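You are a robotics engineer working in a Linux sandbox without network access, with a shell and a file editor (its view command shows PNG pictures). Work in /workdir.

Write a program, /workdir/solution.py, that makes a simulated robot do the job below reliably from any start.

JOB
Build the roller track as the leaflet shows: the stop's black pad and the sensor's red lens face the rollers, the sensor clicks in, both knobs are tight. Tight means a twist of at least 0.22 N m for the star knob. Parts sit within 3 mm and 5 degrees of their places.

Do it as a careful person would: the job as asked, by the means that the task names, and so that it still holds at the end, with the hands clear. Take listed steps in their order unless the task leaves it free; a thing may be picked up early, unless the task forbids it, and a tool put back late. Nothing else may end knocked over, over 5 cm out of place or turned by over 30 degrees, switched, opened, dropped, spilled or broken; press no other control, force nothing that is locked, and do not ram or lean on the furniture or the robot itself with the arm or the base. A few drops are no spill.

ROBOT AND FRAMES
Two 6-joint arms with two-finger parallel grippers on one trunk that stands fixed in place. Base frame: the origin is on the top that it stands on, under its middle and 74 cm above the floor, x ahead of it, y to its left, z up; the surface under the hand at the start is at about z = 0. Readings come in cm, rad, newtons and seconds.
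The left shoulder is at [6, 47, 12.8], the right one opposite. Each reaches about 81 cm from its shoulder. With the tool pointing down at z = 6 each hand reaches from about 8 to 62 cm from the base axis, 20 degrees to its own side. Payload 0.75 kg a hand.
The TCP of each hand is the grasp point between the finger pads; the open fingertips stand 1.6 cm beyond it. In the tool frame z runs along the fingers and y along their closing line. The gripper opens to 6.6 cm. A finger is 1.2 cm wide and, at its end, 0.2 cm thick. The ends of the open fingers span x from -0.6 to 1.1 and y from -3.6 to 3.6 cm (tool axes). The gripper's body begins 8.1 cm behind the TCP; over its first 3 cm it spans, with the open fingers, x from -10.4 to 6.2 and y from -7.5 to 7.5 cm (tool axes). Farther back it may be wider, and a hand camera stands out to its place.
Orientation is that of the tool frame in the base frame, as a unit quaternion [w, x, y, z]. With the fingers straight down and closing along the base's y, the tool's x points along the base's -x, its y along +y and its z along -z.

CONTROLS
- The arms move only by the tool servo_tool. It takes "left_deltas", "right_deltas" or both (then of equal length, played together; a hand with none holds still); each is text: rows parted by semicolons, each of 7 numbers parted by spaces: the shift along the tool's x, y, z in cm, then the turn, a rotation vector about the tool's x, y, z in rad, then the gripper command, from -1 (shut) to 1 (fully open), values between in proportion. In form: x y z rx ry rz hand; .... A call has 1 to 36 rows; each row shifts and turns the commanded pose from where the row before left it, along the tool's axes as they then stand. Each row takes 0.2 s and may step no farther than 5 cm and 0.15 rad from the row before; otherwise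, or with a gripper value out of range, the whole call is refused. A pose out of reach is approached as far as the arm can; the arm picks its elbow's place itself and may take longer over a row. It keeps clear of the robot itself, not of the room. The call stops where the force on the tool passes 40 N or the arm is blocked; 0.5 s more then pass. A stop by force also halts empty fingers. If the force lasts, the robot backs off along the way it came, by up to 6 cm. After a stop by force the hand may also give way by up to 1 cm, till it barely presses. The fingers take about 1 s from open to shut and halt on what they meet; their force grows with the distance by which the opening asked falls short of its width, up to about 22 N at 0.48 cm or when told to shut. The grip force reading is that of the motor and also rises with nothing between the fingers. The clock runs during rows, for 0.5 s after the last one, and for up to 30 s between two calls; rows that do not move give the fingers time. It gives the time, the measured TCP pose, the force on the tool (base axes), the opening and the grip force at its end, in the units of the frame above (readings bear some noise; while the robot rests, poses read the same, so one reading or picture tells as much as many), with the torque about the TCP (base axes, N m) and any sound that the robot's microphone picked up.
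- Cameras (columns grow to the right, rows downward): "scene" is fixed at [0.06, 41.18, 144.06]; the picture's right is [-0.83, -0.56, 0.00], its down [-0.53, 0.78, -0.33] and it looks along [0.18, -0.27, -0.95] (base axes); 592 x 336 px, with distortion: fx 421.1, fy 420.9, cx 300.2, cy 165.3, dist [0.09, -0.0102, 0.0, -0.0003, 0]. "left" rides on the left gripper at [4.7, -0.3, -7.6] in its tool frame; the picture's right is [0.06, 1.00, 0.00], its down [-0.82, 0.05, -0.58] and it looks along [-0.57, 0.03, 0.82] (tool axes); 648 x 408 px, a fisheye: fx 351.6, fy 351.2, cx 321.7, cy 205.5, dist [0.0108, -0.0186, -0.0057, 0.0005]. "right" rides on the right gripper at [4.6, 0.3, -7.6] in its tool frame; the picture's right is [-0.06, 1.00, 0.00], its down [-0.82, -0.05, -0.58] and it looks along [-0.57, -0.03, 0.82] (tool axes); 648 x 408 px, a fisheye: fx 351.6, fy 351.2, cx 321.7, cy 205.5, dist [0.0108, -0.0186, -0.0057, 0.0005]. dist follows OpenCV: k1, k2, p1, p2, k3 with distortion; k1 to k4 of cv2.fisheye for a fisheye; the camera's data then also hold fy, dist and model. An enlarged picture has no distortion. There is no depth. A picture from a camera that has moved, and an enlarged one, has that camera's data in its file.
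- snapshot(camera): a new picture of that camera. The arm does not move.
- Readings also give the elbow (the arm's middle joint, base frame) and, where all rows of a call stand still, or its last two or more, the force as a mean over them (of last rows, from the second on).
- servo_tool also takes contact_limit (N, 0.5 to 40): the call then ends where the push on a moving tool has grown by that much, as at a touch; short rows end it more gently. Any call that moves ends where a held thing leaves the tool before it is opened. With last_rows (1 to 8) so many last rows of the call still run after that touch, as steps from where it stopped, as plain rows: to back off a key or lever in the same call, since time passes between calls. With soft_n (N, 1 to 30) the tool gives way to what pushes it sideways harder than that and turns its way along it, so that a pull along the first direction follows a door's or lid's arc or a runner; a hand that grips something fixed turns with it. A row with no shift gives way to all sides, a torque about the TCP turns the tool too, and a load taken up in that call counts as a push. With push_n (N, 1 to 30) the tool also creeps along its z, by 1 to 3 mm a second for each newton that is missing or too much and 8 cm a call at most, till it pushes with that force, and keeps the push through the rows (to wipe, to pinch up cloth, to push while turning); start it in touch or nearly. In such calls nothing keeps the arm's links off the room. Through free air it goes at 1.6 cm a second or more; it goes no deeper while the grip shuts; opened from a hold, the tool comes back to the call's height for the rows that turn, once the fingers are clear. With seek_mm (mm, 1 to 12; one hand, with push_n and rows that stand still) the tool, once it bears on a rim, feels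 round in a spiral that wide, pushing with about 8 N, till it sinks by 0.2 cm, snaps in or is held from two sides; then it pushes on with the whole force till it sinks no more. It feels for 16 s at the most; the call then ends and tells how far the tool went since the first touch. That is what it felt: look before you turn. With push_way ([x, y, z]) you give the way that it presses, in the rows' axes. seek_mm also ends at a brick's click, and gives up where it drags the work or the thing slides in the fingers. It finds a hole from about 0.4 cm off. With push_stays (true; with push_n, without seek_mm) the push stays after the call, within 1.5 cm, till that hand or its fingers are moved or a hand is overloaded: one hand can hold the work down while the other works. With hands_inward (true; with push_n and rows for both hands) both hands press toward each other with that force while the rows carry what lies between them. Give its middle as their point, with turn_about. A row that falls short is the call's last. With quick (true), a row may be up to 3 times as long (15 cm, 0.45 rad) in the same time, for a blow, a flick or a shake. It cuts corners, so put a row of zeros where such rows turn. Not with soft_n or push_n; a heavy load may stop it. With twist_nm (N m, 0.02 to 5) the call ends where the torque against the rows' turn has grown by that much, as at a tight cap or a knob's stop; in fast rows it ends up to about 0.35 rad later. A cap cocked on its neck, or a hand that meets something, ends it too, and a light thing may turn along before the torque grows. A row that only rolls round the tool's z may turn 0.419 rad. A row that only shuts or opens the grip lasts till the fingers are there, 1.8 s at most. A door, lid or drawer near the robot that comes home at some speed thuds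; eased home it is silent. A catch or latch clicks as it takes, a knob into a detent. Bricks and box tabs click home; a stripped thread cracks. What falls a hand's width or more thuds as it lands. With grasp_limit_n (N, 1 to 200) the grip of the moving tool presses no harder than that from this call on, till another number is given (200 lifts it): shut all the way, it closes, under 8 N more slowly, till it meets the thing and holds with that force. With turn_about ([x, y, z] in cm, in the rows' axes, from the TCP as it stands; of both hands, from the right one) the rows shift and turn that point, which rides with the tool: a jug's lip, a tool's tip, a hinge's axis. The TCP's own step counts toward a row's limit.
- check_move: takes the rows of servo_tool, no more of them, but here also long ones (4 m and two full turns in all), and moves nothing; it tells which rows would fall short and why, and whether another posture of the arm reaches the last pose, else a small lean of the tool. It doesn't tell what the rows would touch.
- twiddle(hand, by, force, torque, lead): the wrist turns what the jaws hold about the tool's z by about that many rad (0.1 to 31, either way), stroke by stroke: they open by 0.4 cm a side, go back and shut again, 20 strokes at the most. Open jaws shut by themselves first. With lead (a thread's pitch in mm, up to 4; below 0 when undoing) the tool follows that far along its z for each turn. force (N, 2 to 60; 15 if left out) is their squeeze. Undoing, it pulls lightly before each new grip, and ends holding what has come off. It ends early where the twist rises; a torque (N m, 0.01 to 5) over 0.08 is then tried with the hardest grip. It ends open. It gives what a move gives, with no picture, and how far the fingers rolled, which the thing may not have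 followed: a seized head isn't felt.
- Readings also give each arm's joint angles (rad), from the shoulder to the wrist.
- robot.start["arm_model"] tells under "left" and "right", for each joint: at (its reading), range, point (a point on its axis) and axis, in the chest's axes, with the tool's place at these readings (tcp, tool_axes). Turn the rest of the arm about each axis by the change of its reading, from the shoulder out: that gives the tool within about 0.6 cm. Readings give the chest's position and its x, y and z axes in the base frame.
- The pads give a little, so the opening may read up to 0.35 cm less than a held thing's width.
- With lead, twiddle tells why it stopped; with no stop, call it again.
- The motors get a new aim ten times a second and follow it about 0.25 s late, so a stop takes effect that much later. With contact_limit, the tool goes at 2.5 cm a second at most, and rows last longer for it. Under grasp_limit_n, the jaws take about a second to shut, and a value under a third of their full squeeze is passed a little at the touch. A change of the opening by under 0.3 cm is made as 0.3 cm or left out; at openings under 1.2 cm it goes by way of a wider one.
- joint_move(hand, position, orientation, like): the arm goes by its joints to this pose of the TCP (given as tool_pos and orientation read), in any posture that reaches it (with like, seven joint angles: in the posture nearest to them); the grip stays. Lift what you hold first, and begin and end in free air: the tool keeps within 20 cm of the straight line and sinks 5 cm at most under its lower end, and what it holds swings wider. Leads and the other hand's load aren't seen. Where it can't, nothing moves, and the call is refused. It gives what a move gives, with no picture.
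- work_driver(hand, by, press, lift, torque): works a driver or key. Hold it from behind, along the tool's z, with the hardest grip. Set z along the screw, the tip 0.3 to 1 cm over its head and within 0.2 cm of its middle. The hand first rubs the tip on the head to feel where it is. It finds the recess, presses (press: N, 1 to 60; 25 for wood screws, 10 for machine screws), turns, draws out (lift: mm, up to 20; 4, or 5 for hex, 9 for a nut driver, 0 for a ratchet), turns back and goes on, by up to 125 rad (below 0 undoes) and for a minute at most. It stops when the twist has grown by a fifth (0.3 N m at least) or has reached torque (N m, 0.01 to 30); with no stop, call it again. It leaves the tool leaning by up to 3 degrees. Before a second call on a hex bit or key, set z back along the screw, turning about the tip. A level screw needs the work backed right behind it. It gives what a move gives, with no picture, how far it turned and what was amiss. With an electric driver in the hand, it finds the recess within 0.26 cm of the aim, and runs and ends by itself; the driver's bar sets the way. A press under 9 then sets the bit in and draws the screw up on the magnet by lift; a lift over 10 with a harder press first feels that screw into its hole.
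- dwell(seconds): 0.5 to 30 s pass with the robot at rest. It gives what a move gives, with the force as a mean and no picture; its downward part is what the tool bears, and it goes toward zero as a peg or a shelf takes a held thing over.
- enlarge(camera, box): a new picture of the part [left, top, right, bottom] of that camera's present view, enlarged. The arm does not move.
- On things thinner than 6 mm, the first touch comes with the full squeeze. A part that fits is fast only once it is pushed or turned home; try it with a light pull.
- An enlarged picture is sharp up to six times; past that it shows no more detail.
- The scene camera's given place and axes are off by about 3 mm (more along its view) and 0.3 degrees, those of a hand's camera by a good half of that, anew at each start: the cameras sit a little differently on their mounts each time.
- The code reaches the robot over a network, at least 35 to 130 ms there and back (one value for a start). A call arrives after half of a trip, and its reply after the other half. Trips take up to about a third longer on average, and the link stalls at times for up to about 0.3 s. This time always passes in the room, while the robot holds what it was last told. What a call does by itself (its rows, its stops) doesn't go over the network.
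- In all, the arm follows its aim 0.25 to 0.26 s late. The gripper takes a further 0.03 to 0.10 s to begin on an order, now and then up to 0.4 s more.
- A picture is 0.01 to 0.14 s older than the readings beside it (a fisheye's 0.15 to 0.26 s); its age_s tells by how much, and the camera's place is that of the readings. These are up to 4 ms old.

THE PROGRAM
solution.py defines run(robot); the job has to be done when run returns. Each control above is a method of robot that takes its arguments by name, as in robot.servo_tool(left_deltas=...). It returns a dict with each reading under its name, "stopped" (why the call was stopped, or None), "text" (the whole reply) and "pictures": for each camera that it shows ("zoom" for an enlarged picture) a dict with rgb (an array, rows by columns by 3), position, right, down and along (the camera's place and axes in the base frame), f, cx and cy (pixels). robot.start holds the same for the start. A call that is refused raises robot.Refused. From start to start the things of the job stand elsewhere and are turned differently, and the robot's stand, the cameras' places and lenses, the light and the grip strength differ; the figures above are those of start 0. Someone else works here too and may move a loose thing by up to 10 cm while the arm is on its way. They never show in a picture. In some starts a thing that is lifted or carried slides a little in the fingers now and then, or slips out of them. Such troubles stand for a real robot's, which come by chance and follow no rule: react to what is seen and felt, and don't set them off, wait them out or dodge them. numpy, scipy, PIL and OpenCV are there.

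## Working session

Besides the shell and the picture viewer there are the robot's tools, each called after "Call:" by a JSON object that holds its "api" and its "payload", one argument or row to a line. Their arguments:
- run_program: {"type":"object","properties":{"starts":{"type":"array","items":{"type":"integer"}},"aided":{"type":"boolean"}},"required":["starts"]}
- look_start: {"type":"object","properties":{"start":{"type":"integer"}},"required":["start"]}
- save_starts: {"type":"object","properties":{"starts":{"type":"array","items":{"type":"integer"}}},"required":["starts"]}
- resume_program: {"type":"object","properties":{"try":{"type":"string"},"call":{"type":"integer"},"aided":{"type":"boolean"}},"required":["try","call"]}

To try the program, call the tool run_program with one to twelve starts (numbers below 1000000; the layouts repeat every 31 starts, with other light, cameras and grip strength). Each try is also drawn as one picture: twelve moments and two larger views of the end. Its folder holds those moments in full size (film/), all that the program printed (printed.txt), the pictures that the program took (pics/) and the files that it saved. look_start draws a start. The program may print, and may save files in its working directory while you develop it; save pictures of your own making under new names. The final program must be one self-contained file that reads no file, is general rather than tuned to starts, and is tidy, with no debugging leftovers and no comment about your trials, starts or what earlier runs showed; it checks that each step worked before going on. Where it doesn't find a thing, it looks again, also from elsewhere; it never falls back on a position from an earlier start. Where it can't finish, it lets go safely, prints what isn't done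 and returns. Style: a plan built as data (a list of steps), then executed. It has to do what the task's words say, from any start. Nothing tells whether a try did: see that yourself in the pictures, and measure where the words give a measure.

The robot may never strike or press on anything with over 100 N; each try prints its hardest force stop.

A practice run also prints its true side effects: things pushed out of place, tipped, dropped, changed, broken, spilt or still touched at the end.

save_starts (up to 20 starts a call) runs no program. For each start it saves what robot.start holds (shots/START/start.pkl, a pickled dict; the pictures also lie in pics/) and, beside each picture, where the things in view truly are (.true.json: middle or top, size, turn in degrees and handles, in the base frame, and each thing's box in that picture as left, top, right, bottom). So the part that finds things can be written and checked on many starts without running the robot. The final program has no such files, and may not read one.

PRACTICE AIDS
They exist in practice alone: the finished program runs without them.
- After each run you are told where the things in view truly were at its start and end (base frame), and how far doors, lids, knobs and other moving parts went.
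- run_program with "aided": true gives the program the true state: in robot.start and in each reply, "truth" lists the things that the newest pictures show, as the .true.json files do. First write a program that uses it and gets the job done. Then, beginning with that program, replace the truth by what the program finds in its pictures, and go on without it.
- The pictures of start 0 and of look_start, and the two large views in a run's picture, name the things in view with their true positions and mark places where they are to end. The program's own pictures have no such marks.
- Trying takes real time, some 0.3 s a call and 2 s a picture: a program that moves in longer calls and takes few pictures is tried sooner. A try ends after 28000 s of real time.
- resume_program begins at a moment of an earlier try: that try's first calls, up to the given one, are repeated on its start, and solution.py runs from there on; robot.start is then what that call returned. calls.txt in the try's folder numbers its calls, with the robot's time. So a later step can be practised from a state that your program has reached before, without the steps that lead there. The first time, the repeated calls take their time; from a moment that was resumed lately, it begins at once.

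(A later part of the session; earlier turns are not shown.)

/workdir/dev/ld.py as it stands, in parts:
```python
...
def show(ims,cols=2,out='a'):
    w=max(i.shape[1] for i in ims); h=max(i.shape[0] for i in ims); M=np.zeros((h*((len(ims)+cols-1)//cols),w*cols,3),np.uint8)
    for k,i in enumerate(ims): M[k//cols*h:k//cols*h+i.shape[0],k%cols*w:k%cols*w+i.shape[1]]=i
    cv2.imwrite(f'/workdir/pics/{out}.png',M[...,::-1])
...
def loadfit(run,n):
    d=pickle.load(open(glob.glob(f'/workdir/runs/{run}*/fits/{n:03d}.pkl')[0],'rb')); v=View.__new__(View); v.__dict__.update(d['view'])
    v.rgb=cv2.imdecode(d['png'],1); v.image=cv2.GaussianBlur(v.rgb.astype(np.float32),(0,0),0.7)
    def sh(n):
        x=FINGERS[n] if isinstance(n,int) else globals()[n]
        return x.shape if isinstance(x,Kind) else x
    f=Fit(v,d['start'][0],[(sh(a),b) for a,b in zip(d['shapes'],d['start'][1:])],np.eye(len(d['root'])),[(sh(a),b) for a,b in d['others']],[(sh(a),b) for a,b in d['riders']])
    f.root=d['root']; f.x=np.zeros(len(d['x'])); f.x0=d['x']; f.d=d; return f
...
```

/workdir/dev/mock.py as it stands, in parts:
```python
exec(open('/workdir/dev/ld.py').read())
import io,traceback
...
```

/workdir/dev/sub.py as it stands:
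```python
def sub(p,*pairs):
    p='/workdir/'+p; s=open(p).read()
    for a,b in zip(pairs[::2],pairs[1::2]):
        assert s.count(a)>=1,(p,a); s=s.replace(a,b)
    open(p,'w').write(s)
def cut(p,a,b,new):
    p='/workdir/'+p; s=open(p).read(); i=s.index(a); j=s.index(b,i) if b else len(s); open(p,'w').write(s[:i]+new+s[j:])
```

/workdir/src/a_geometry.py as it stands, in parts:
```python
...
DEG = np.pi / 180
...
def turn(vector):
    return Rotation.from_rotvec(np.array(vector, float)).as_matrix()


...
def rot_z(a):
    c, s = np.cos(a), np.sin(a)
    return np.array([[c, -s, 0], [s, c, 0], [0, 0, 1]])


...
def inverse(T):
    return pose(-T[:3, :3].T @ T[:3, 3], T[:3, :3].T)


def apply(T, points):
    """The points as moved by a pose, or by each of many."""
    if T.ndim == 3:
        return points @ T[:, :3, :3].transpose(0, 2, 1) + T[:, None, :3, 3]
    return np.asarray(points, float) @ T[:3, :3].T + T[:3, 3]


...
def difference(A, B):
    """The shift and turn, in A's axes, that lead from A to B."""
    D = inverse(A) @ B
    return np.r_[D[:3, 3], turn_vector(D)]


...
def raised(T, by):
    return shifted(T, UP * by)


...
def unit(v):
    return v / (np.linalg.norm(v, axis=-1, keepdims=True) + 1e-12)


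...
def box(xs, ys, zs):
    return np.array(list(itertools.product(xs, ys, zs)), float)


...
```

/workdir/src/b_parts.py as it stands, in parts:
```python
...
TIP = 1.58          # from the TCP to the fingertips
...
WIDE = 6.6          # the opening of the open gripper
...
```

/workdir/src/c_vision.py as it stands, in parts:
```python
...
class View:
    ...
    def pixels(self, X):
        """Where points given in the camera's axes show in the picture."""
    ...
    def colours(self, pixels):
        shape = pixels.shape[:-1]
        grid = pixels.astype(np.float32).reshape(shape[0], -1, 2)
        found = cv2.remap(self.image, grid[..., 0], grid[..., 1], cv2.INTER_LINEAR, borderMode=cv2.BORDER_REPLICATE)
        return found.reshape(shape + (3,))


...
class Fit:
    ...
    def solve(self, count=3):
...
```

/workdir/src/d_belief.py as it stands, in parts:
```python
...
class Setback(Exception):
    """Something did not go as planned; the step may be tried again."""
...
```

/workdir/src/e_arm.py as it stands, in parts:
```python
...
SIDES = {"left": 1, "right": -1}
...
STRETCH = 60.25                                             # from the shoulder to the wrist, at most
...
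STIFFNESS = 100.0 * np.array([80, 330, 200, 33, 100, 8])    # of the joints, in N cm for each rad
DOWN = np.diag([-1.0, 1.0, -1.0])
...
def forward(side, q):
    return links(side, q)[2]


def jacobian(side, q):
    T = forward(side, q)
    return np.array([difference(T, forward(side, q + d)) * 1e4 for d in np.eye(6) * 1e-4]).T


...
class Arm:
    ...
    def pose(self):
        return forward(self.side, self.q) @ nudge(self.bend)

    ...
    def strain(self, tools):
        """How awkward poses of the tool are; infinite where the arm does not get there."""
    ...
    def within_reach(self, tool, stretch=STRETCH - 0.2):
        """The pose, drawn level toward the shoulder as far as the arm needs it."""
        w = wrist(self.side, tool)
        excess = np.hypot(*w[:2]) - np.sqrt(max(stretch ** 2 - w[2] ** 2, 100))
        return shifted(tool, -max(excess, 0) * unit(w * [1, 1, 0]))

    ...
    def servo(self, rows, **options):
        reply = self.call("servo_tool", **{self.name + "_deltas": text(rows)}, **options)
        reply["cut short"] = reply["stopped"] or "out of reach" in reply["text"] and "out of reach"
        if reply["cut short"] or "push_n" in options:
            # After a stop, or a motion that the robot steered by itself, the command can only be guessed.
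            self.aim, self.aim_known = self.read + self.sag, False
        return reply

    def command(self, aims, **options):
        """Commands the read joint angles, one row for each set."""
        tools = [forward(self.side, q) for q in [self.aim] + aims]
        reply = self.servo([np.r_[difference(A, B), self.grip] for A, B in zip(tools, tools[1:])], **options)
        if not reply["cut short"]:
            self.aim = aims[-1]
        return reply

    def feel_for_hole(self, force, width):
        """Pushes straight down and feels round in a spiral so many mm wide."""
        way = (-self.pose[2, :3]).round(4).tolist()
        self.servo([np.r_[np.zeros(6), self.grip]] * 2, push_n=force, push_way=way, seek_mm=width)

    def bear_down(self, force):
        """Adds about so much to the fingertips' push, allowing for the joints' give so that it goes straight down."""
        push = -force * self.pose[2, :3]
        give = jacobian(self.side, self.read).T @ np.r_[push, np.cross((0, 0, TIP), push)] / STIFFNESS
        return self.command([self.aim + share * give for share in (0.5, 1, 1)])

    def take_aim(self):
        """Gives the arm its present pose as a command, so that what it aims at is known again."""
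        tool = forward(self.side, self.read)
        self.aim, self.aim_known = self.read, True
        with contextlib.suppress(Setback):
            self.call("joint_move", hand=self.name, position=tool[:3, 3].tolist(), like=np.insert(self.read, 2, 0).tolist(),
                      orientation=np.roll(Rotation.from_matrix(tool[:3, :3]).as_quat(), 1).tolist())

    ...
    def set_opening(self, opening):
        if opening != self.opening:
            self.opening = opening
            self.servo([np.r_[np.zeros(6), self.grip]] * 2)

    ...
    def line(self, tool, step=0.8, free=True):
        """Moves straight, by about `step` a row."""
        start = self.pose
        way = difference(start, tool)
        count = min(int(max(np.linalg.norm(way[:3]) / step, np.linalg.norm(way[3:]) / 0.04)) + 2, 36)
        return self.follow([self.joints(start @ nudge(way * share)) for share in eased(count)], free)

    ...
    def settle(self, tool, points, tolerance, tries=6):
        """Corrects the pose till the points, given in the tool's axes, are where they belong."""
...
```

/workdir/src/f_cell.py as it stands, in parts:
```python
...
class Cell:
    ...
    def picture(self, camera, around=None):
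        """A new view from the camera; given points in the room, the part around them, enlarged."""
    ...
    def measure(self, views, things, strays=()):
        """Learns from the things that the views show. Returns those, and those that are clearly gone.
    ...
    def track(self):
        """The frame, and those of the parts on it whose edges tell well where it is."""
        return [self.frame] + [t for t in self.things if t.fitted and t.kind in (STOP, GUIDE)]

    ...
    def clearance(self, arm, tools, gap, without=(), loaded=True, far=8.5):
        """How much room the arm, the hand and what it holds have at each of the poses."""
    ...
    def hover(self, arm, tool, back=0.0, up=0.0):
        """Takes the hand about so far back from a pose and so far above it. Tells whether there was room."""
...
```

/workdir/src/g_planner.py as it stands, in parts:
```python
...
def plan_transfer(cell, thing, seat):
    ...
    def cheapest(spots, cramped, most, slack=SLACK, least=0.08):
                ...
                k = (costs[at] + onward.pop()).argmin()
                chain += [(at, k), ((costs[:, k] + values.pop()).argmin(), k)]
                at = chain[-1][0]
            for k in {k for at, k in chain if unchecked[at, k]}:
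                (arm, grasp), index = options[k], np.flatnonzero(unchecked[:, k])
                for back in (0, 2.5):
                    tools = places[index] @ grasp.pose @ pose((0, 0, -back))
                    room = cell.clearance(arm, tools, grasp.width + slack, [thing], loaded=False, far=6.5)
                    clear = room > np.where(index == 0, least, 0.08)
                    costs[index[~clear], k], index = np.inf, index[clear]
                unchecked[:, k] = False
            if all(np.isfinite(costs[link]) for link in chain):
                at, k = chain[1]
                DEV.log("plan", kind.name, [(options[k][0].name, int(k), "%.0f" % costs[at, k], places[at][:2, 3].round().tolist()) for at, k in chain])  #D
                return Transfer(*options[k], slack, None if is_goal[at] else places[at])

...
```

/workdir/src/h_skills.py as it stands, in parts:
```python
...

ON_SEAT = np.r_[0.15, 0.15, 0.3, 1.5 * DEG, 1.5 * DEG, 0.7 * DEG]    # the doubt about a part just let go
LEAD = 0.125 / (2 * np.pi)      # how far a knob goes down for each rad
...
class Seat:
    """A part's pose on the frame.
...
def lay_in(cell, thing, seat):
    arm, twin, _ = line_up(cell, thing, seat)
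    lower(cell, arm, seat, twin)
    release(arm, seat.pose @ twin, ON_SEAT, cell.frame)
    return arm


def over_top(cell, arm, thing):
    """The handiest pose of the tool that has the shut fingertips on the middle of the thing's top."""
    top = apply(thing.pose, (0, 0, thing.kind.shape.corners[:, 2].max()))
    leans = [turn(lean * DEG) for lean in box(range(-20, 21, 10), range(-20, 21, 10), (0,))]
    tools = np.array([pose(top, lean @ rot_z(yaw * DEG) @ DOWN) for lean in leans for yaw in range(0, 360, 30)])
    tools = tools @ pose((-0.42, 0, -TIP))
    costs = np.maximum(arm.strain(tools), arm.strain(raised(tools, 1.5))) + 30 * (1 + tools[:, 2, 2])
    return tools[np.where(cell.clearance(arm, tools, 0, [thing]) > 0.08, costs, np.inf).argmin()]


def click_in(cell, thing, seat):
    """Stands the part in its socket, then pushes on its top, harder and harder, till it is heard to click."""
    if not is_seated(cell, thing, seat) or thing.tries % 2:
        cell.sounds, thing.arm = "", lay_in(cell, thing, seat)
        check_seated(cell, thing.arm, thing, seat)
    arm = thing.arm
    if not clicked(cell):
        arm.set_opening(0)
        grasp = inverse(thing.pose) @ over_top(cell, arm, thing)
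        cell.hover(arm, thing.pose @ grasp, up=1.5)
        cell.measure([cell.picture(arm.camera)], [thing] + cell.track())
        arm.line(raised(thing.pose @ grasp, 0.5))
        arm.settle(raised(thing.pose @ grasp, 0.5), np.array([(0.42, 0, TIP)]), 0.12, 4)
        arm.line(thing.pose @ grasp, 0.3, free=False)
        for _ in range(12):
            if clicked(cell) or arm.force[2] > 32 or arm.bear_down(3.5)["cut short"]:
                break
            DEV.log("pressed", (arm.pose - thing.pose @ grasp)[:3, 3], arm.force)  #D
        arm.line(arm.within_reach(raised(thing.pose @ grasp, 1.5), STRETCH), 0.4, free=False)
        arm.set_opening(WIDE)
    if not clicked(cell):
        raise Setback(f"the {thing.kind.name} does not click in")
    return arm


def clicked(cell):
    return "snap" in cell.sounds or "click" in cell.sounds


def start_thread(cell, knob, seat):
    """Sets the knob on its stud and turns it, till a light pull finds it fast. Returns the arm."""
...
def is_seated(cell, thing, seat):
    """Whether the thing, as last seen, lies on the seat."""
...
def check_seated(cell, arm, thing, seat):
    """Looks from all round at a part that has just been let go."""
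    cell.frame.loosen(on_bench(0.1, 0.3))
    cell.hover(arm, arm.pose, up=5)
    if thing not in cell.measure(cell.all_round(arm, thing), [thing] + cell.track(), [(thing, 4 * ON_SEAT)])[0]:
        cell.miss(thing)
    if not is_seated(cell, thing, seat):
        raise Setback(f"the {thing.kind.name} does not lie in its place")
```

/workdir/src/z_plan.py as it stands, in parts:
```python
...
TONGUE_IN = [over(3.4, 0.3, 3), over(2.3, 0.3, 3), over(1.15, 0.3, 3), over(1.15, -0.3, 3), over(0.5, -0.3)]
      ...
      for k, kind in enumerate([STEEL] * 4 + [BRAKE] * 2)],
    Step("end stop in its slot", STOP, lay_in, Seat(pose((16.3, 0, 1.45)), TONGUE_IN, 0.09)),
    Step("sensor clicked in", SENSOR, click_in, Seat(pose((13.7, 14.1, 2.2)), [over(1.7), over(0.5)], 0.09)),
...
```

View /workdir/pics/a.png

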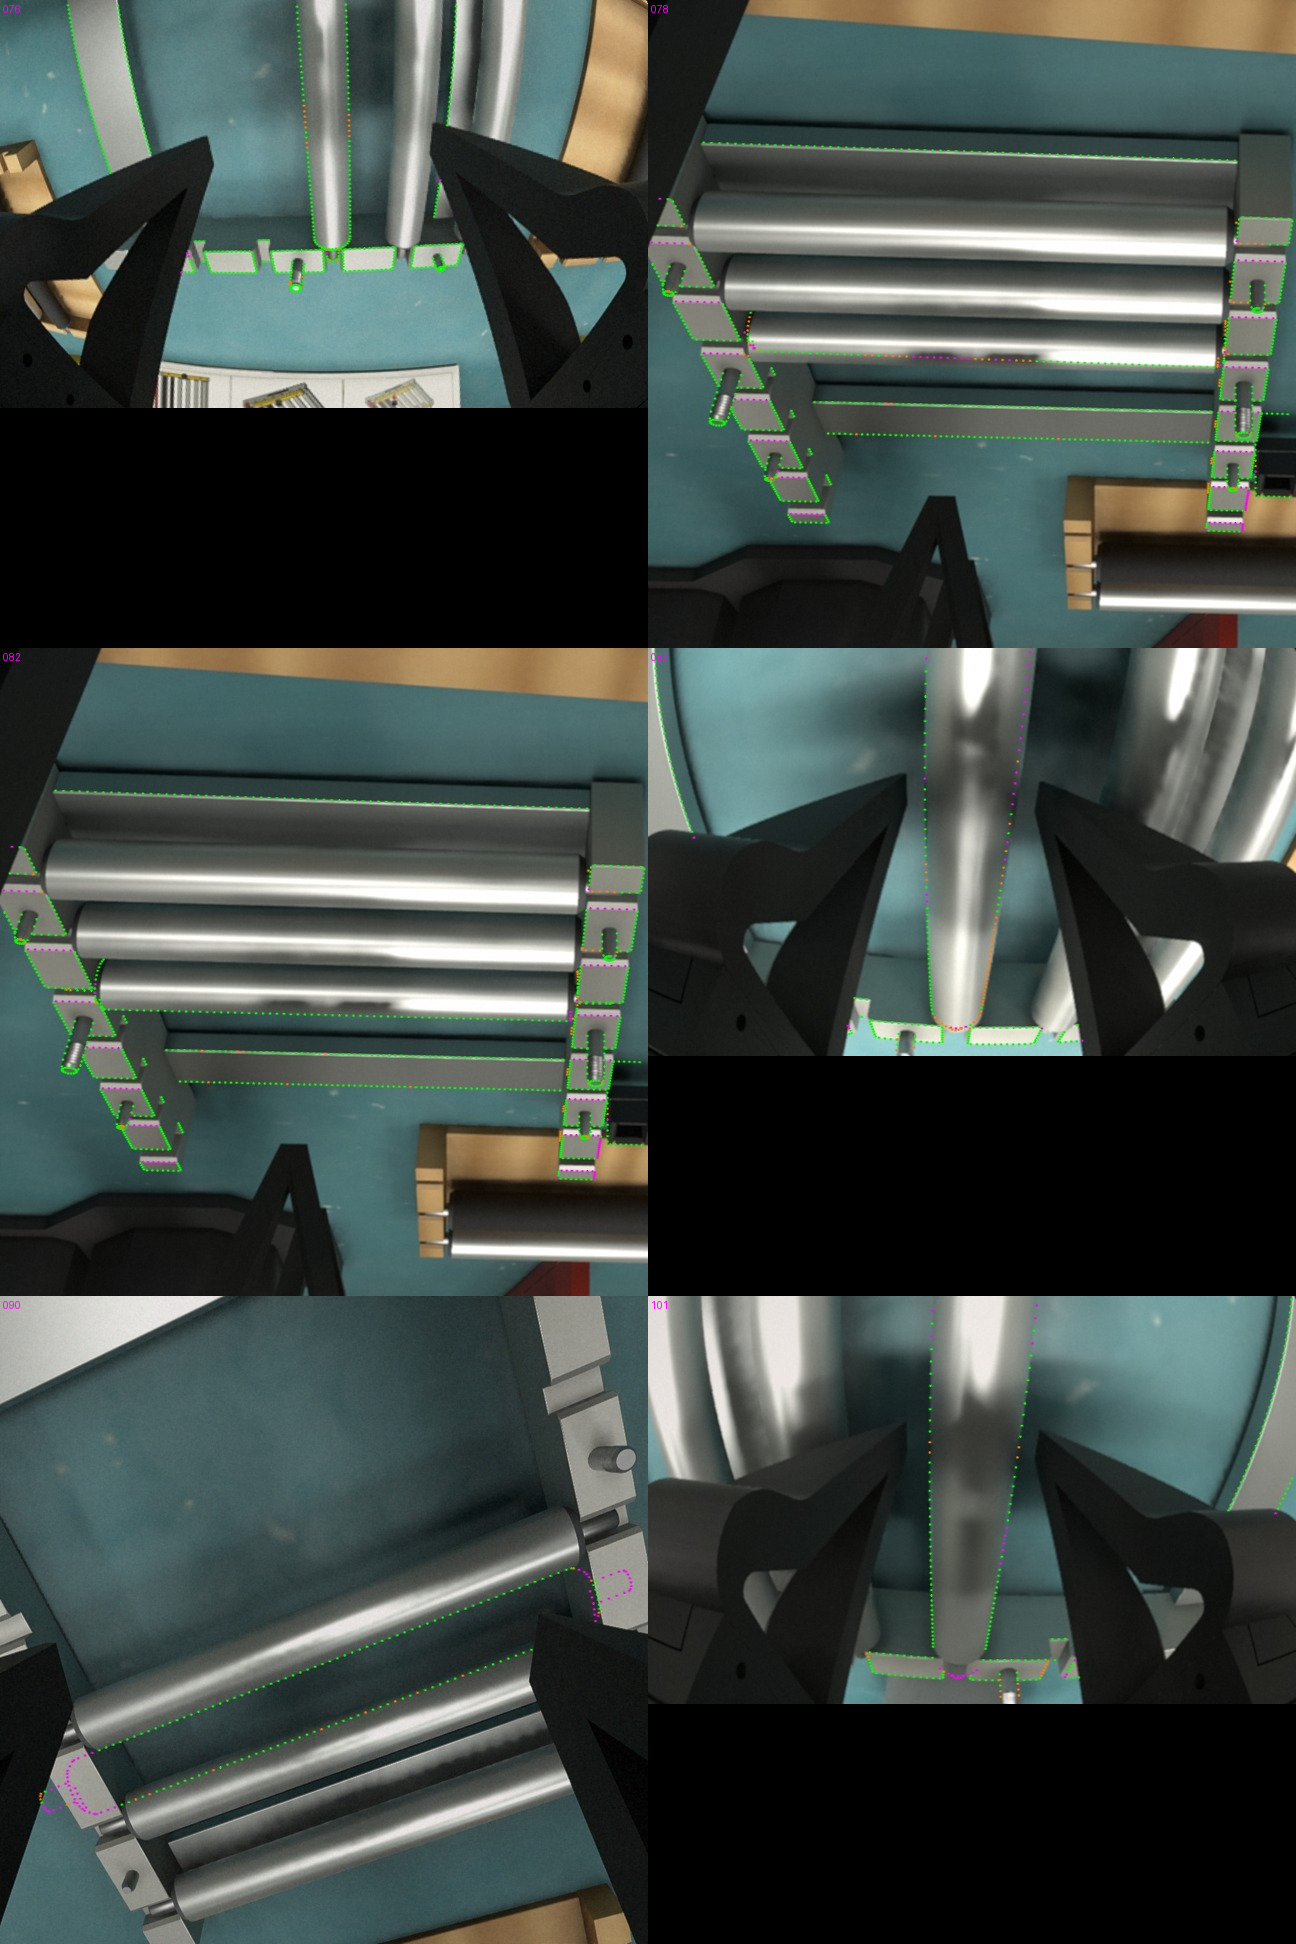

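View /workdir/pics/b.png

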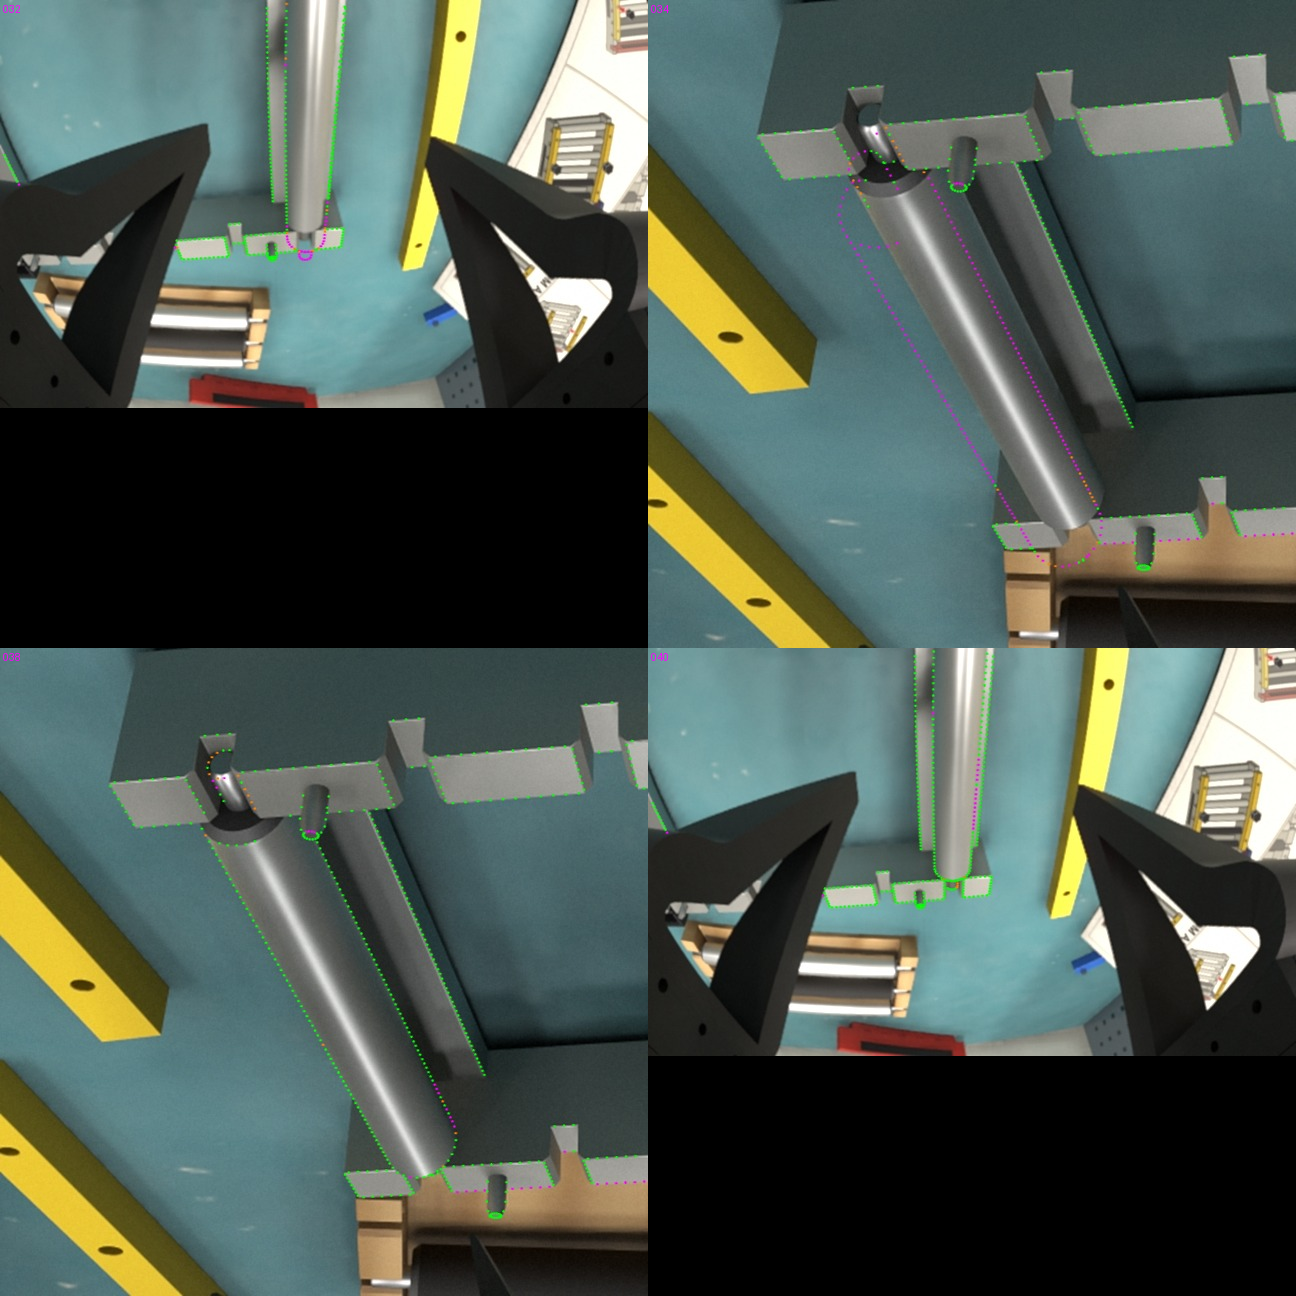

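```bash
cd /workdir && cat dev/ld.py | head -40; cat dev/sub.py; cat > /tmp/t1.py <<'E'
import sys; sys.path.insert(0,'/workdir'); sys.path.insert(0,'/workdir/dev')
import pickle, numpy as np, solution as S, glob,re
np.set_printoptions(precision=2,suppress=True)
for run in sorted(glob.glob('/workdir/runs/026_*')):
    M=pickle.load(open(run+'/moves.pkl','rb'))
    c=[int(l.split('|')[0]) for l in open(run+'/dev.log') if ' pressed ' in l][0]
    for m in M:
        if m[-1]==c-1:
            s=S.SIDES[m[0]]; T=S.forward(s,m[2]); print(run[-8:],m[0],T[:3,3],'down in tool',-T[2,:3],'x',T[:3,0],'q',np.degrees(m[2]),m[8])
E
python3 /tmp/t1.py
```

```text
import glob,json,pickle,sys,os,time
sys.path.insert(0,"/workdir/dev"); import hooks; DEV=hooks.Dev(globals()); DEV.opt={}; DEV.f=sys.stdout
for _f in sorted(glob.glob('/workdir/src/*.py')): exec(compile(''.join('\n' if l.rstrip().endswith('#F') else l for l in open(_f)),_f,'exec'))
np.set_printoptions(precision=2,suppress=True,linewidth=170)
def q2R(q): return Rotation.from_quat([q[1],q[2],q[3],q[0]]).as_matrix()
def overlay(view,edges,scale=2,search=2.5):
    im=cv2.resize(view.rgb,None,fx=scale,fy=scale,interpolation=cv2.INTER_CUBIC)
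    for e in edges:
        if not len(e) or e.view is not view: continue
        o,s=e.search(search)
        for p,n,oo,ss in zip(e.pixels,e.across,o,s):
            c=(0,255,0) if ss>0 and abs(oo)<1.2 else (255,0,255) if ss==0 else (255,128,0)
            cv2.circle(im,tuple(int(v) for v in ((p+.5)*scale-.5)*16),12,c,-1,cv2.LINE_AA,4)
    return im
def show(ims,cols=2,out='a'):
    w=max(i.shape[1] for i in ims); h=max(i.shape[0] for i in ims); M=np.zeros((h*((len(ims)+cols-1)//cols),w*cols,3),np.uint8)
    for k,i in enumerate(ims): M[k//cols*h:k//cols*h+i.shape[0],k%cols*w:k%cols*w+i.shape[1]]=i
    cv2.imwrite(f'/workdir/pics/{out}.png',M[...,::-1])
def tpose(t):
    T=flat(*t['centre'][:2],t['yaw']*DEG)
    return T@pose((-2.25,-1.4,0)) if t['name']=='track frame' else T
def loadfit(run,n):
    d=pickle.load(open(glob.glob(f'/workdir/runs/{run}*/fits/{n:03d}.pkl')[0],'rb')); v=View.__new__(View); v.__dict__.update(d['view'])
    v.rgb=cv2.imdecode(d['png'],1); v.image=cv2.GaussianBlur(v.rgb.astype(np.float32),(0,0),0.7)
    def sh(n):
        x=FINGERS[n] if isinstance(n,int) else globals()[n]
        return x.shape if isinstance(x,Kind) else x
    f=Fit(v,d['start'][0],[(sh(a),b) for a,b in zip(d['shapes'],d['start'][1:])],np.eye(len(d['root'])),[(sh(a),b) for a,b in d['others']],[(sh(a),b) for a,b in d['riders']])
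    f.root=d['root']; f.x=np.zeros(len(d['x'])); f.x0=d['x']; f.d=d; return f
def ov(f,scale=1): return overlay(f.view,[e for _,e,_ in f.edges()],scale)
def parfit(fits,make,P,steps,rounds=2):
    """coordinate search on shape parameters for the summed score"""
    def val(P):
        S=make(P); t=0
        for f in fits: f.shapes[0]=S; x=f.x.copy(); f.refine((4,3)); t+=f.match[0]; f.xn=f.x; f.x=x
        return t/len(fits)
    best=val(P)
    for s in steps:
      for r in range(rounds):
        for k in P:
def sub(p,*pairs):
    p='/workdir/'+p; s=open(p).read()
    for a,b in zip(pairs[::2],pairs[1::2]):
        assert s.count(a)>=1,(p,a); s=s.replace(a,b)
    open(p,'w').write(s)
def cut(p,a,b,new):
    p='/workdir/'+p; s=open(p).read(); i=s.index(a); j=s.index(b,i) if b else len(s); open(p,'w').write(s[:i]+new+s[j:])
6_start1 left [39.42 16.    8.18] down in tool [0.   0.01 1.  ] x [-0.5  -0.87 -0.  ] q [ 42.92  22.86  86.47  -0.17  70.4  103.3 ] [ 1.  -0.8  4.8]
_start13 right [ 18.39 -16.7    8.31] down in tool [-0.   -0.03  1.  ] x [-0.56 -0.83  0.  ] q [ 66.62   0.63 118.13   2.14  60.97   9.91] [-0.8  0.3  5.5]
_start15 right [ 35.48 -16.97   8.02] down in tool [ 0.   -0.02  1.  ] x [ 0.88 -0.47 -0.  ] q [  45.58   17.69   94.94   -0.12   68.63 -106.11] [0.3 0.9 5.8]
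6_start3 right [45.84 -9.3   7.96] down in tool [-0.07 -0.04  1.  ] x [ 0.88 -0.47  0.07] q [  45.12   44.17   50.13   -4.69   86.57 -106.28] [3.1 3.5 3.7]
6_start6 left [42.88 18.65  8.01] down in tool [-0.02 -0.02  1.  ] x [-0.01  1.    0.02] q [ 38.21  24.92  83.49  -1.61  71.69 -50.82] [ 2.8 -1.   5.9]
6_start7 right [ 44.48 -19.26   8.33] down in tool [-0.01 -0.04  1.  ] x [-0.89 -0.45  0.01] q [34.7  26.67 79.99  2.69 73.75  7.22] [-0.9  1.   3.8]
6_start8 right [48.62 -7.91  8.33] down in tool [-0.21 -0.    0.98] x [0.   0.98 0.21] q [ 39.37  43.91  50.61   9.38  77.76 128.11] [-1.8 -1.5  3.2]
6_start9 right [45.46 -5.86  8.36] down in tool [0.09 0.18 0.98] x [ 0.84 -0.54 -0.09] q [  43.54   40.69   56.38    7.89   74.19 -104.91] [1.9 2.8 1.7]
```

```bash
cd /workdir && cat > /tmp/e1.py <<'E'
import sys; sys.path.insert(0,'/workdir/dev')
from sub import *
cut('src/e_arm.py','    def command(self, aims','    def feel_for_hole','''    def command(self, aims, **options):
        """Commands one set of read joint angles after another: in one row each, where that is not too long."""
        rows = []
        for a, b in zip([self.aim] + aims, aims):
            lengths = np.linalg.norm(difference(forward(self.side, a), forward(self.side, b)).reshape(2, 3), axis=1)
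            count = int((lengths / (4.5, 0.145 if np.abs(b - a)[:5].max() > 1e-9 else 0.4)).max()) + 1
            rows += list(np.linspace(a, b, count + 1)[1:])
        for start in range(0, len(rows), 36):
            tools = [forward(self.side, q) for q in [self.aim] + rows[start:start + 36]]
            reply = self.servo([np.r_[difference(A, B), self.grip] for A, B in zip(tools, tools[1:])], **options)
            if reply["cut short"]:
                break
            self.aim = rows[start:start + 36][-1]
        return reply

''')
cut('src/e_arm.py','    def bear_down','    def take_aim','''    def bear_down(self, force, aside):
        """Adds about so much to the fingertips' push and shifts them aside.

        The joints' give is allowed for, so that the push goes straight down.
        """
        push, J = -force * self.pose[2, :3], jacobian(self.side, self.read)
        step = J.T @ np.r_[push, np.cross((0, 0, TIP), push)] / STIFFNESS
        step += np.linalg.solve(J, np.r_[aside @ self.pose[:3, :3], 0, 0, 0])
        return self.command([self.aim + share * step for share in (0.5, 1, 1)])

''')
cut('src/h_skills.py','def over_top','def clicked','''def over_top(cell, arm, thing):
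    """The handiest pose of the tool that has the lowest point of the shut fingertips on the middle of the thing's top."""
    top = apply(thing.pose, (0, 0, thing.kind.shape.corners[:, 2].max()))
    leans = [turn(lean * DEG) for lean in box(range(-20, 21, 10), range(-20, 21, 10), (0,))]
    tools = np.array([pose(top, lean @ rot_z(yaw * DEG) @ DOWN) for lean in leans for yaw in range(0, 360, 30)])
    tools = np.array([T @ pose((-0.42 + np.clip(4 * T[2, 0], -0.45, 0.45), 0, -TIP)) for T in tools])
    costs = np.maximum(arm.strain(tools), arm.strain(raised(tools, 1.5))) + 30 * (1 + tools[:, 2, 2]) + 10 * np.abs(tools[:, 2, 0])
    return tools[np.where(cell.clearance(arm, tools, 0, [thing]) > 0.08, costs, np.inf).argmin()]


def press_on(cell, arm, thing):
    """Pushes on a thing's top, harder and harder and keeping it upright, till it is heard to click."""
    arm.set_opening(0)
    grasp = inverse(thing.pose) @ over_top(cell, arm, thing)
    cell.hover(arm, thing.pose @ grasp, up=1.5)
    cell.measure([cell.picture(arm.camera)], [thing] + cell.track())
    tool = thing.pose @ grasp
    arm.line(raised(tool, 0.5))
    arm.settle(raised(tool, 0.5), np.array([(0.42, 0, TIP)]), 0.12, 4)
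    arm.line(tool, 0.3, free=False)
    for _ in range(25):
        drift = (arm.pose - tool)[:3, 3] * (1, 1, 0)
        force = 3 if np.linalg.norm(drift) < 0.16 else 0.5
        if "nofb" in DEV.opt: force, drift = 3.5, drift * 0  #D
        if clicked(cell) or arm.force[2] > 30 or arm.bear_down(force, -0.7 * drift)["cut short"]:
            break
        DEV.log("pressed", (arm.pose - tool)[:3, 3], arm.force)  #D
    arm.line(arm.within_reach(raised(tool, 1.5), STRETCH), 0.4, free=False)
    arm.set_opening(WIDE)


def click_in(cell, thing, seat):
    """Stands the part in its socket, then presses it home."""
    if not is_seated(cell, thing, seat) or thing.tries % 2:
        cell.sounds, thing.arm = "", lay_in(cell, thing, seat)
        check_seated(cell, thing.arm, thing, seat)
    if not clicked(cell):
        press_on(cell, thing.arm, thing)
    if not clicked(cell):
        raise Setback(f"the {thing.kind.name} does not click in")
    return thing.arm


''')
sub('src/h_skills.py','ON_SEAT = np.r_[0.15, 0.15, 0.3, 1.5 * DEG, 1.5 * DEG, 0.7 * DEG]    # the doubt about a part just let go',
'''ON_SEAT = np.r_[0.08, 0.08, 0.06, 0.3 * DEG, 1.5 * DEG, 0.3 * DEG]   # the doubt about a part that lies in its seat
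ASTRAY = np.r_[0.6, 0.6, 1.0, 5 * DEG, 6 * DEG, 3 * DEG]             # and about one that does not''',
'[(thing, 4 * ON_SEAT)]','[(thing, ASTRAY)]')
sub('src/z_plan.py','Seat(pose((16.3, 0, 1.45)), TONGUE_IN','Seat(pose((16.3, 0, 1.45)), TONGUE_IN')
sub('src/g_planner.py','''                    clear = room > np.where(index == 0, least, 0.08)''','''                    clear = room > np.where((index == 0) | (grasp not in kind.grasps), least, 0.08)''')
E
python3 /tmp/e1.py && python3 dev/build.py 'steps=[7]' 'resume=("026_start8",493)' && ls runs/026_start8/cp
```

```text
2079 lines
0.pkl
110.pkl
123.pkl
140.pkl
154.pkl
155.pkl
180.pkl
198.pkl
215.pkl
233.pkl
247.pkl
270.pkl
284.pkl
308.pkl
323.pkl
349.pkl
369.pkl
398.pkl
451.pkl
493.pkl
512.pkl
513.pkl
79.pkl
93.pkl
```

Call:
{"api": "resume_program", "payload": {
  "try": "026_start8",
  "call": 493,
  "aided": true
}}

```text
start 8: the program ran to its end; ended at 867 s after 25 calls; force stops 0; side effects: none; picture: runs/027_start8/film.png
truly, at the start (base frame, cm): track frame middle [35.6, 3.7, 3.2], turned -88.0 degrees; steel roller middle [31.6, 37.4, 2.2], turned -87.0 degrees; steel roller middle [24.5, -22.5, 2.2], turned -91.0 degrees; steel roller middle [32.1, 26.2, 2.2], turned -87.0 degrees; steel roller middle [24.4, -33.7, 2.2], turned -91.0 degrees; brake roller middle [31.9, 31.8, 2.2], turned -87.0 degrees; brake roller middle [24.5, -28.1, 2.2], turned -91.0 degrees; end stop middle [41.6, -48.2, 2.5], turned -68.0 degrees; guide rail middle [53.4, 23.8, 0.8], turned -93.0 degrees; guide rail middle [54.0, -6.5, 0.8], turned -95.0 degrees; star knob middle [21.5, 45.5, 1.3], turned -108.0 degrees; star knob middle [43.5, 50.5, 1.3], turned -91.0 degrees; photo sensor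 middle [61.4, -27.5, 1.0], turned -147.0 degrees; roller cradle middle [24.5, -28.2, 1.3], turned -91.0 degrees; roller cradle middle [31.9, 31.7, 1.3], turned -87.0 degrees; leaflet middle [68.4, 6.1, 13.3], turned -91.0 degrees
truly, at the end (base frame, cm): track frame middle [35.6, 3.7, 3.2], turned -88.0 degrees; steel roller middle [33.8, 12.8, 3.4], turned -88.0 degrees; steel roller middle [33.9, 8.2, 3.4], turned 92.0 degrees; steel roller middle [33.8, 17.4, 3.4], turned -88.0 degrees; steel roller middle [34.2, 3.7, 3.4], turned 92.0 degrees; brake roller middle [34.4, -5.5, 3.4], turned 92.0 degrees; brake roller middle [34.2, -1.0, 3.4], turned -88.0 degrees; end stop middle [34.5, -10.2, 3.9], turned -88.0 degrees; guide rail middle [53.4, 23.8, 0.8], turned -93.0 degrees; guide rail middle [54.0, -6.5, 0.8], turned -95.0 degrees; star knob middle [21.5, 45.5, 1.3], turned -108.0 degrees; star knob middle [43.5, 50.5, 1.3], turned -91.0 degrees; photo sensor middle [48.9, -7.3, 4.3], turned -88.0 degrees; roller cradle middle [31.9, 31.7, 1.3], turned -87.0 degrees; roller cradle middle [24.5, -28.2, 1.3], turned -91.0 degrees
The roller track is built.
```

```bash
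cd /workdir && cut -c1-220 runs/027_start8/dev.log | sed -n 18,60p
```

```text
493|0    star knob [20.24 45.75  1.25] 13 
493|0    star knob [42.31 51.17  1.25] 30 
493|0 real 572s cpu 1s pics 0
493|0 ==== STEP sensor clicked in 0
493|0 SEATED? sensor [0.05 0.03 0.11] [13.75 14.13  2.3 ]
494|829 travel right [47.58 -7.31  9.56] routes [0.06] 1.29 1.48
497|832 fit#1  right  x1.1 sensor m0.71 n45 d0.03/0.2 e[-0.73  0.4   0.  ] ; frame m0.76 n163 d0.01/0.1 e[-0.92  0.35  0.  ] ; end stop m0.87 n90 d0.02/0.1 e[-0.74  0.25  0.04]
499|835 settled 0.07
501|837 pressed [0.03 0.01 0.12] [7.3 5.9 5. ]
502|838 pressed [-0.    0.    0.11] [4.3 3.8 5.3]
503|839 pressed [-0.12 -0.06  0.07] [5.6 4.7 9.5]
504|840 pressed [-0.21 -0.02  0.07] [ 0.1 -1.5 10. ]
505|842 pressed [-0.21  0.01  0.07] [-2.3 -3.9  8.5]
506|843 pressed [-0.18  0.03  0.08] [-2.9 -3.5  9.6]
507|844 pressed [-0.1   0.04  0.07] [-0.5 -2.4  9.7]
508|845 pressed [0.03 0.05 0.05] [ 2.   0.4 15. ]
509|846   >> servo_tool {} None heard: snap
509|846 pressed [ 0.09 -0.01 -0.04] [ 3.5  2.5 17.9]
511|850 travel right [47.59 -7.42 14.93] routes [0.15] 2.01 2.50
516|852 fit#2  right  x1.5 sensor m0.86 n44 d0.06/0.1 e[-0.73  0.4   0.11] ; frame m0.80 n153 d0.09/0.1 e[-0.92  0.35  0.  ] ; end stop m0.92 n162 d0.06/0.1 e[-0.74  0.25  0.04]
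516|852 fit#3  scene z x0.8 sensor m0.00 n0 d0.06/0.1 e[-0.77  0.44  0.11] ; frame m0.96 n157 d0.05/0.1 e[-0.97  0.38  0.  ] ; end stop m0.96 n52 d0.04/0.1 e[-0.78  0.27  0.04]
516|852 fit#4  left z x1.6 sensor m0.46 n80 d0.04/0.1 e[-0.76  0.43  0.11] ; frame m0.74 n271 d0.04/0.1 e[-0.95  0.38 -0.  ] ; end stop m0.69 n120 d0.03/0.1 e[-0.77  0.27  0.04]
516|852 fit#5 w right  x1.4 sensor m0.90 n44 d0.17/1.4 e[-0.73  0.4   0.11] ; frame m0.80 n155 d0.08/0.1 e[-0.92  0.35  0.  ] ; end stop m0.92 n162 d0.05/0.1 e[-0.74  0.25  0.04]
516|852 fit#6 w scene z x0.8 sensor m0.00 n0 d0.05/0.0 e[-0.78  0.48  0.03] ; frame m0.96 n156 d0.05/0.1 e[-0.96  0.38  0.  ] ; end stop m0.96 n52 d0.04/0.1 e[-0.77  0.27  0.04]
516|852 fit#7 w left z x1.6 sensor m0.77 n78 d0.15/1.7 e[-0.77  0.47  0.02] ; frame m0.75 n270 d0.03/0.0 e[-0.94  0.38 -0.  ] ; end stop m0.67 n121 d0.03/0.1 e[-0.76  0.28  0.04]
516|852 stray? sensor 0.60 -> 0.82, 412.0 -> 439.0
516|852 fit#8 w left z x1.4 sensor m0.77 n79 d0.16/0.6 e[-0.73  0.4   0.11] ; frame m0.75 n270 d0.02/0.1 e[-0.92  0.35  0.  ] ; end stop m0.67 n121 d0.02/0.1 e[-0.74  0.25  0.04]
516|852 fit#9 w scene z x0.6 sensor m0.00 n0 d0.02/0.0 e[-0.74  0.37 -0.03] ; frame m0.96 n155 d0.02/0.0 e[-0.92  0.35  0.  ] ; end stop m0.96 n52 d0.02/0.0 e[-0.74  0.25  0.04]
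516|852 fit#10 w right  x1.4 sensor m0.87 n43 d0.05/0.2 e[-0.74  0.37 -0.03] ; frame m0.80 n154 d0.07/0.1 e[-0.92  0.35 -0.  ] ; end stop m0.93 n162 d0.05/0.1 e[-0.75  0.25  0.04]
516|852 stray? sensor 0.60 -> 0.81, 412.0 -> 437.3
516|852 SEATED? sensor [0.05 0.04 0.11] [13.75 14.14  2.3 ]
516|852 ==== STEP hands clear 0
516|852 travel right [ 33. -45.  22.] routes [0.5] 2.50 2.50
518|867 left off [ 0.94  0.07  0.43 -3.71  2.67  1.08] sd [0.05 0.06 0.09 0.04 0.07 0.14] sag [-0.14 -0.62 -0.44 -0.01  0.01 -0.21] fr [0.39 0.52 0.51 0.15 0.05 0.41]
518|867 right off [ 1.18  0.1  -0.19 -1.44  1.1   1.2 ] sd [0.04 0.07 0.11 0.04 0.08 0.14] sag [-0.03 -1.19 -0.26 -0.03 -0.11  0.2 ] fr [0.33 0.59 0.35 0.16 0.04 0.4 ]
518|867    frame [34.69  4.07  3.26] -88 e[-0.94  0.37 -0.  ]
518|867    cradle [ 23.86 -27.99   1.34] 90 e[-0.64  0.21  0.04]
518|867    cradle [30.7  32.    1.29] 93 e[-1.2   0.3  -0.01]
518|867    brake roller [33.34 -0.09  3.41] 92 e[-0.86  0.91  0.01]
518|867    brake roller [33.6  -5.77  3.42] -88 e[-0.8  -0.27  0.02]
518|867    steel roller [33.32  3.39  3.4 ] -88 e[-0.88 -0.31 -0.  ]
518|867    steel roller [32.77 17.76  3.37] 92 e[-1.03  0.36 -0.03]
518|867    steel roller [32.84 13.13  3.38] 92 e[-0.96  0.33 -0.02]
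```

```bash
cd /workdir && grep -h "stray?" runs/026_*/dev.log | wc -l; for d in runs/026_*; do grep -H "stray?" $d/dev.log | awk '{n=NF; a=$(n-5)+0; b=$(n-3)+0; s=$(n)-$(n-2); if (b-a>0.05 || s>12) print $0, "gain", s}'; done | cut -c6-; grep -h inhand runs/026_*/dev.log | wc -l
```

```text
196
026_start1/dev.log:365|586 stray? sensor 0.74 -> 0.97, 468.6 -> 494.8 gain 26.2
026_start1/dev.log:365|586 stray? sensor 0.74 -> 0.96, 468.6 -> 493.6 gain 25
026_start1/dev.log:375|616 stray? guide rail 0.00 -> 0.46, -26.2 -> 51.9 gain 78.1
026_start1/dev.log:582|969 stray? star knob 0.69 -> 0.69, 161.1 -> 176.8 gain 15.7
026_start1/dev.log:582|969 stray? frame 0.54 -> 0.71, 161.1 -> 176.7 gain 15.6
026_start1/dev.log:611|1024 stray? frame 0.77 -> 0.83, 311.1 -> 312.0 gain 0.9
026_start13/dev.log:86|150 stray? steel roller 0.28 -> 0.33, 315.9 -> 352.2 gain 36.3
026_start13/dev.log:86|150 stray? steel roller 0.28 -> 0.82, 315.9 -> 555.8 gain 239.9
026_start13/dev.log:334|541 stray? sensor 0.69 -> 0.92, 347.3 -> 371.4 gain 24.1
026_start13/dev.log:334|541 stray? sensor 0.69 -> 0.91, 347.3 -> 388.3 gain 41
026_start15/dev.log:144|250 stray? steel roller 0.74 -> 0.83, 769.8 -> 807.0 gain 37.2
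026_start15/dev.log:189|345 stray? steel roller 0.73 -> 0.79, 106.5 -> 118.6 gain 12.1
026_start15/dev.log:247|444 stray? steel roller 0.78 -> 0.84, 681.8 -> 711.0 gain 29.2
026_start15/dev.log:247|444 stray? steel roller 0.78 -> 0.83, 681.8 -> 709.6 gain 27.8
026_start15/dev.log:437|778 stray? sensor 0.70 -> 0.88, 538.9 -> 561.9 gain 23
026_start15/dev.log:437|778 stray? sensor 0.70 -> 0.87, 538.9 -> 560.7 gain 21.8
026_start3/dev.log:380|605 stray? sensor 0.60 -> 0.80, 557.8 -> 578.5 gain 20.7
026_start3/dev.log:380|605 stray? sensor 0.60 -> 0.79, 557.8 -> 580.7 gain 22.9
026_start6/dev.log:368|580 stray? sensor 0.71 -> 0.92, 562.4 -> 593.5 gain 31.1
026_start6/dev.log:368|580 stray? sensor 0.71 -> 0.92, 562.4 -> 594.6 gain 32.2
026_start6/dev.log:458|732 stray? star knob 0.68 -> 0.68, 516.9 -> 552.3 gain 35.4
026_start6/dev.log:458|732 stray? frame 0.74 -> 0.80, 516.9 -> 551.2 gain 34.3
026_start7/dev.log:211|382 stray? steel roller 0.78 -> 0.83, 681.3 -> 702.6 gain 21.3
026_start7/dev.log:319|583 stray? end stop 0.77 -> 0.78, 547.3 -> 564.5 gain 17.2
026_start7/dev.log:319|583 stray? frame 0.78 -> 0.81, 547.3 -> 563.5 gain 16.2
026_start7/dev.log:415|720 stray? sensor 0.66 -> 0.87, 395.1 -> 417.9 gain 22.8
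026_start7/dev.log:415|720 stray? sensor 0.66 -> 0.85, 395.1 -> 417.5 gain 22.4
026_start8/dev.log:140|241 stray? steel roller 0.71 -> 0.76, 785.3 -> 755.9 gain -29.4
026_start8/dev.log:328|530 stray? end stop 0.79 -> 0.81, 630.8 -> 643.4 gain 12.6
026_start9/dev.log:120|192 stray? steel roller 0.63 -> 0.74, 692.4 -> 692.0 gain -0.4
026_start9/dev.log:291|464 stray? sensor 0.00 -> 0.40, -1.2 -> 29.9 gain 31.1
026_start9/dev.log:374|606 stray? sensor 0.66 -> 0.72, 362.5 -> 373.6 gain 11.1
026_start9/dev.log:411|657 stray? sensor 0.63 -> 0.80, 509.6 -> 532.3 gain 22.7
026_start9/dev.log:411|657 stray? sensor 0.63 -> 0.80, 509.6 -> 534.9 gain 25.3
109
```

```bash
cd /workdir && cat > /tmp/t2.py <<'E'
exec(open('/workdir/dev/ld.py').read())
out=[]
for run in sorted(glob.glob('/workdir/runs/026_*')):
  for l in open(run+'/dev.log'):
    if ' fit#' in l and ' sensor m' in l and ' w ' not in l:
        n=int(l.split('fit#')[1].split()[0]); d=pickle.load(open(f'{run}/fits/{n:03d}.pkl','rb'))
        k=d['shapes'].index('SENSOR'); T=inverse(d['start'][0])@d['start'][k+1]; e=inverse(T)[:3,3]-(0,0,2.1)
        f=d['view']['focus'][0]/np.linalg.norm(e)
        out.append((-unit(e)[1],f,run[-8:],n,run,k))
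out=[o for o in out if o[0]>0.45]; out.sort(key=lambda o:-o[0]*o[1]); ims=[]
for o in out[:6]:
    f=loadfit(o[4].split('/')[-1],o[3]); f.x=f.x0; P=f.poses; T=inverse(P[0])@P[o[5]+1]
    g=np.stack(np.meshgrid(np.arange(-2,2,0.0125),[-0.68],np.arange(4.8,-0.6,-0.0125),indexing='ij'),-1)[:,0].transpose(1,0,2)
    im=f.view.colours(f.view.pixels(apply(T,g.reshape(-1,3))).reshape(g.shape[0],-1,2)).clip(0,255)
    im=(255*(im/255)**0.6).astype(np.uint8).copy()
    for z in range(5): cv2.line(im,(0,int((4.8-z)*80)),(20,int((4.8-z)*80)),(255,255,0))
    for x in (-1,0,1): cv2.line(im,(int((x+2)*80),0),(int((x+2)*80),20),(255,255,0))
    ims.append(im); print(o[:4])
show(ims,3)
E
python3 /tmp/t2.py
```

```text
(np.float64(0.9542659563349287), np.float64(26.288269701759603), '6_start1', 112)
(np.float64(0.9364918006939643), np.float64(26.506986294028536), '6_start1', 115)
(np.float64(0.9317784986608139), np.float64(26.490733040695414), '6_start1', 119)
(np.float64(0.9546665405889407), np.float64(24.76532279752555), '6_start6', 109)
(np.float64(0.9434104476942032), np.float64(24.88713241074937), '6_start6', 118)
(np.float64(0.9418176600585728), np.float64(24.896551518054213), '6_start6', 122)
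```

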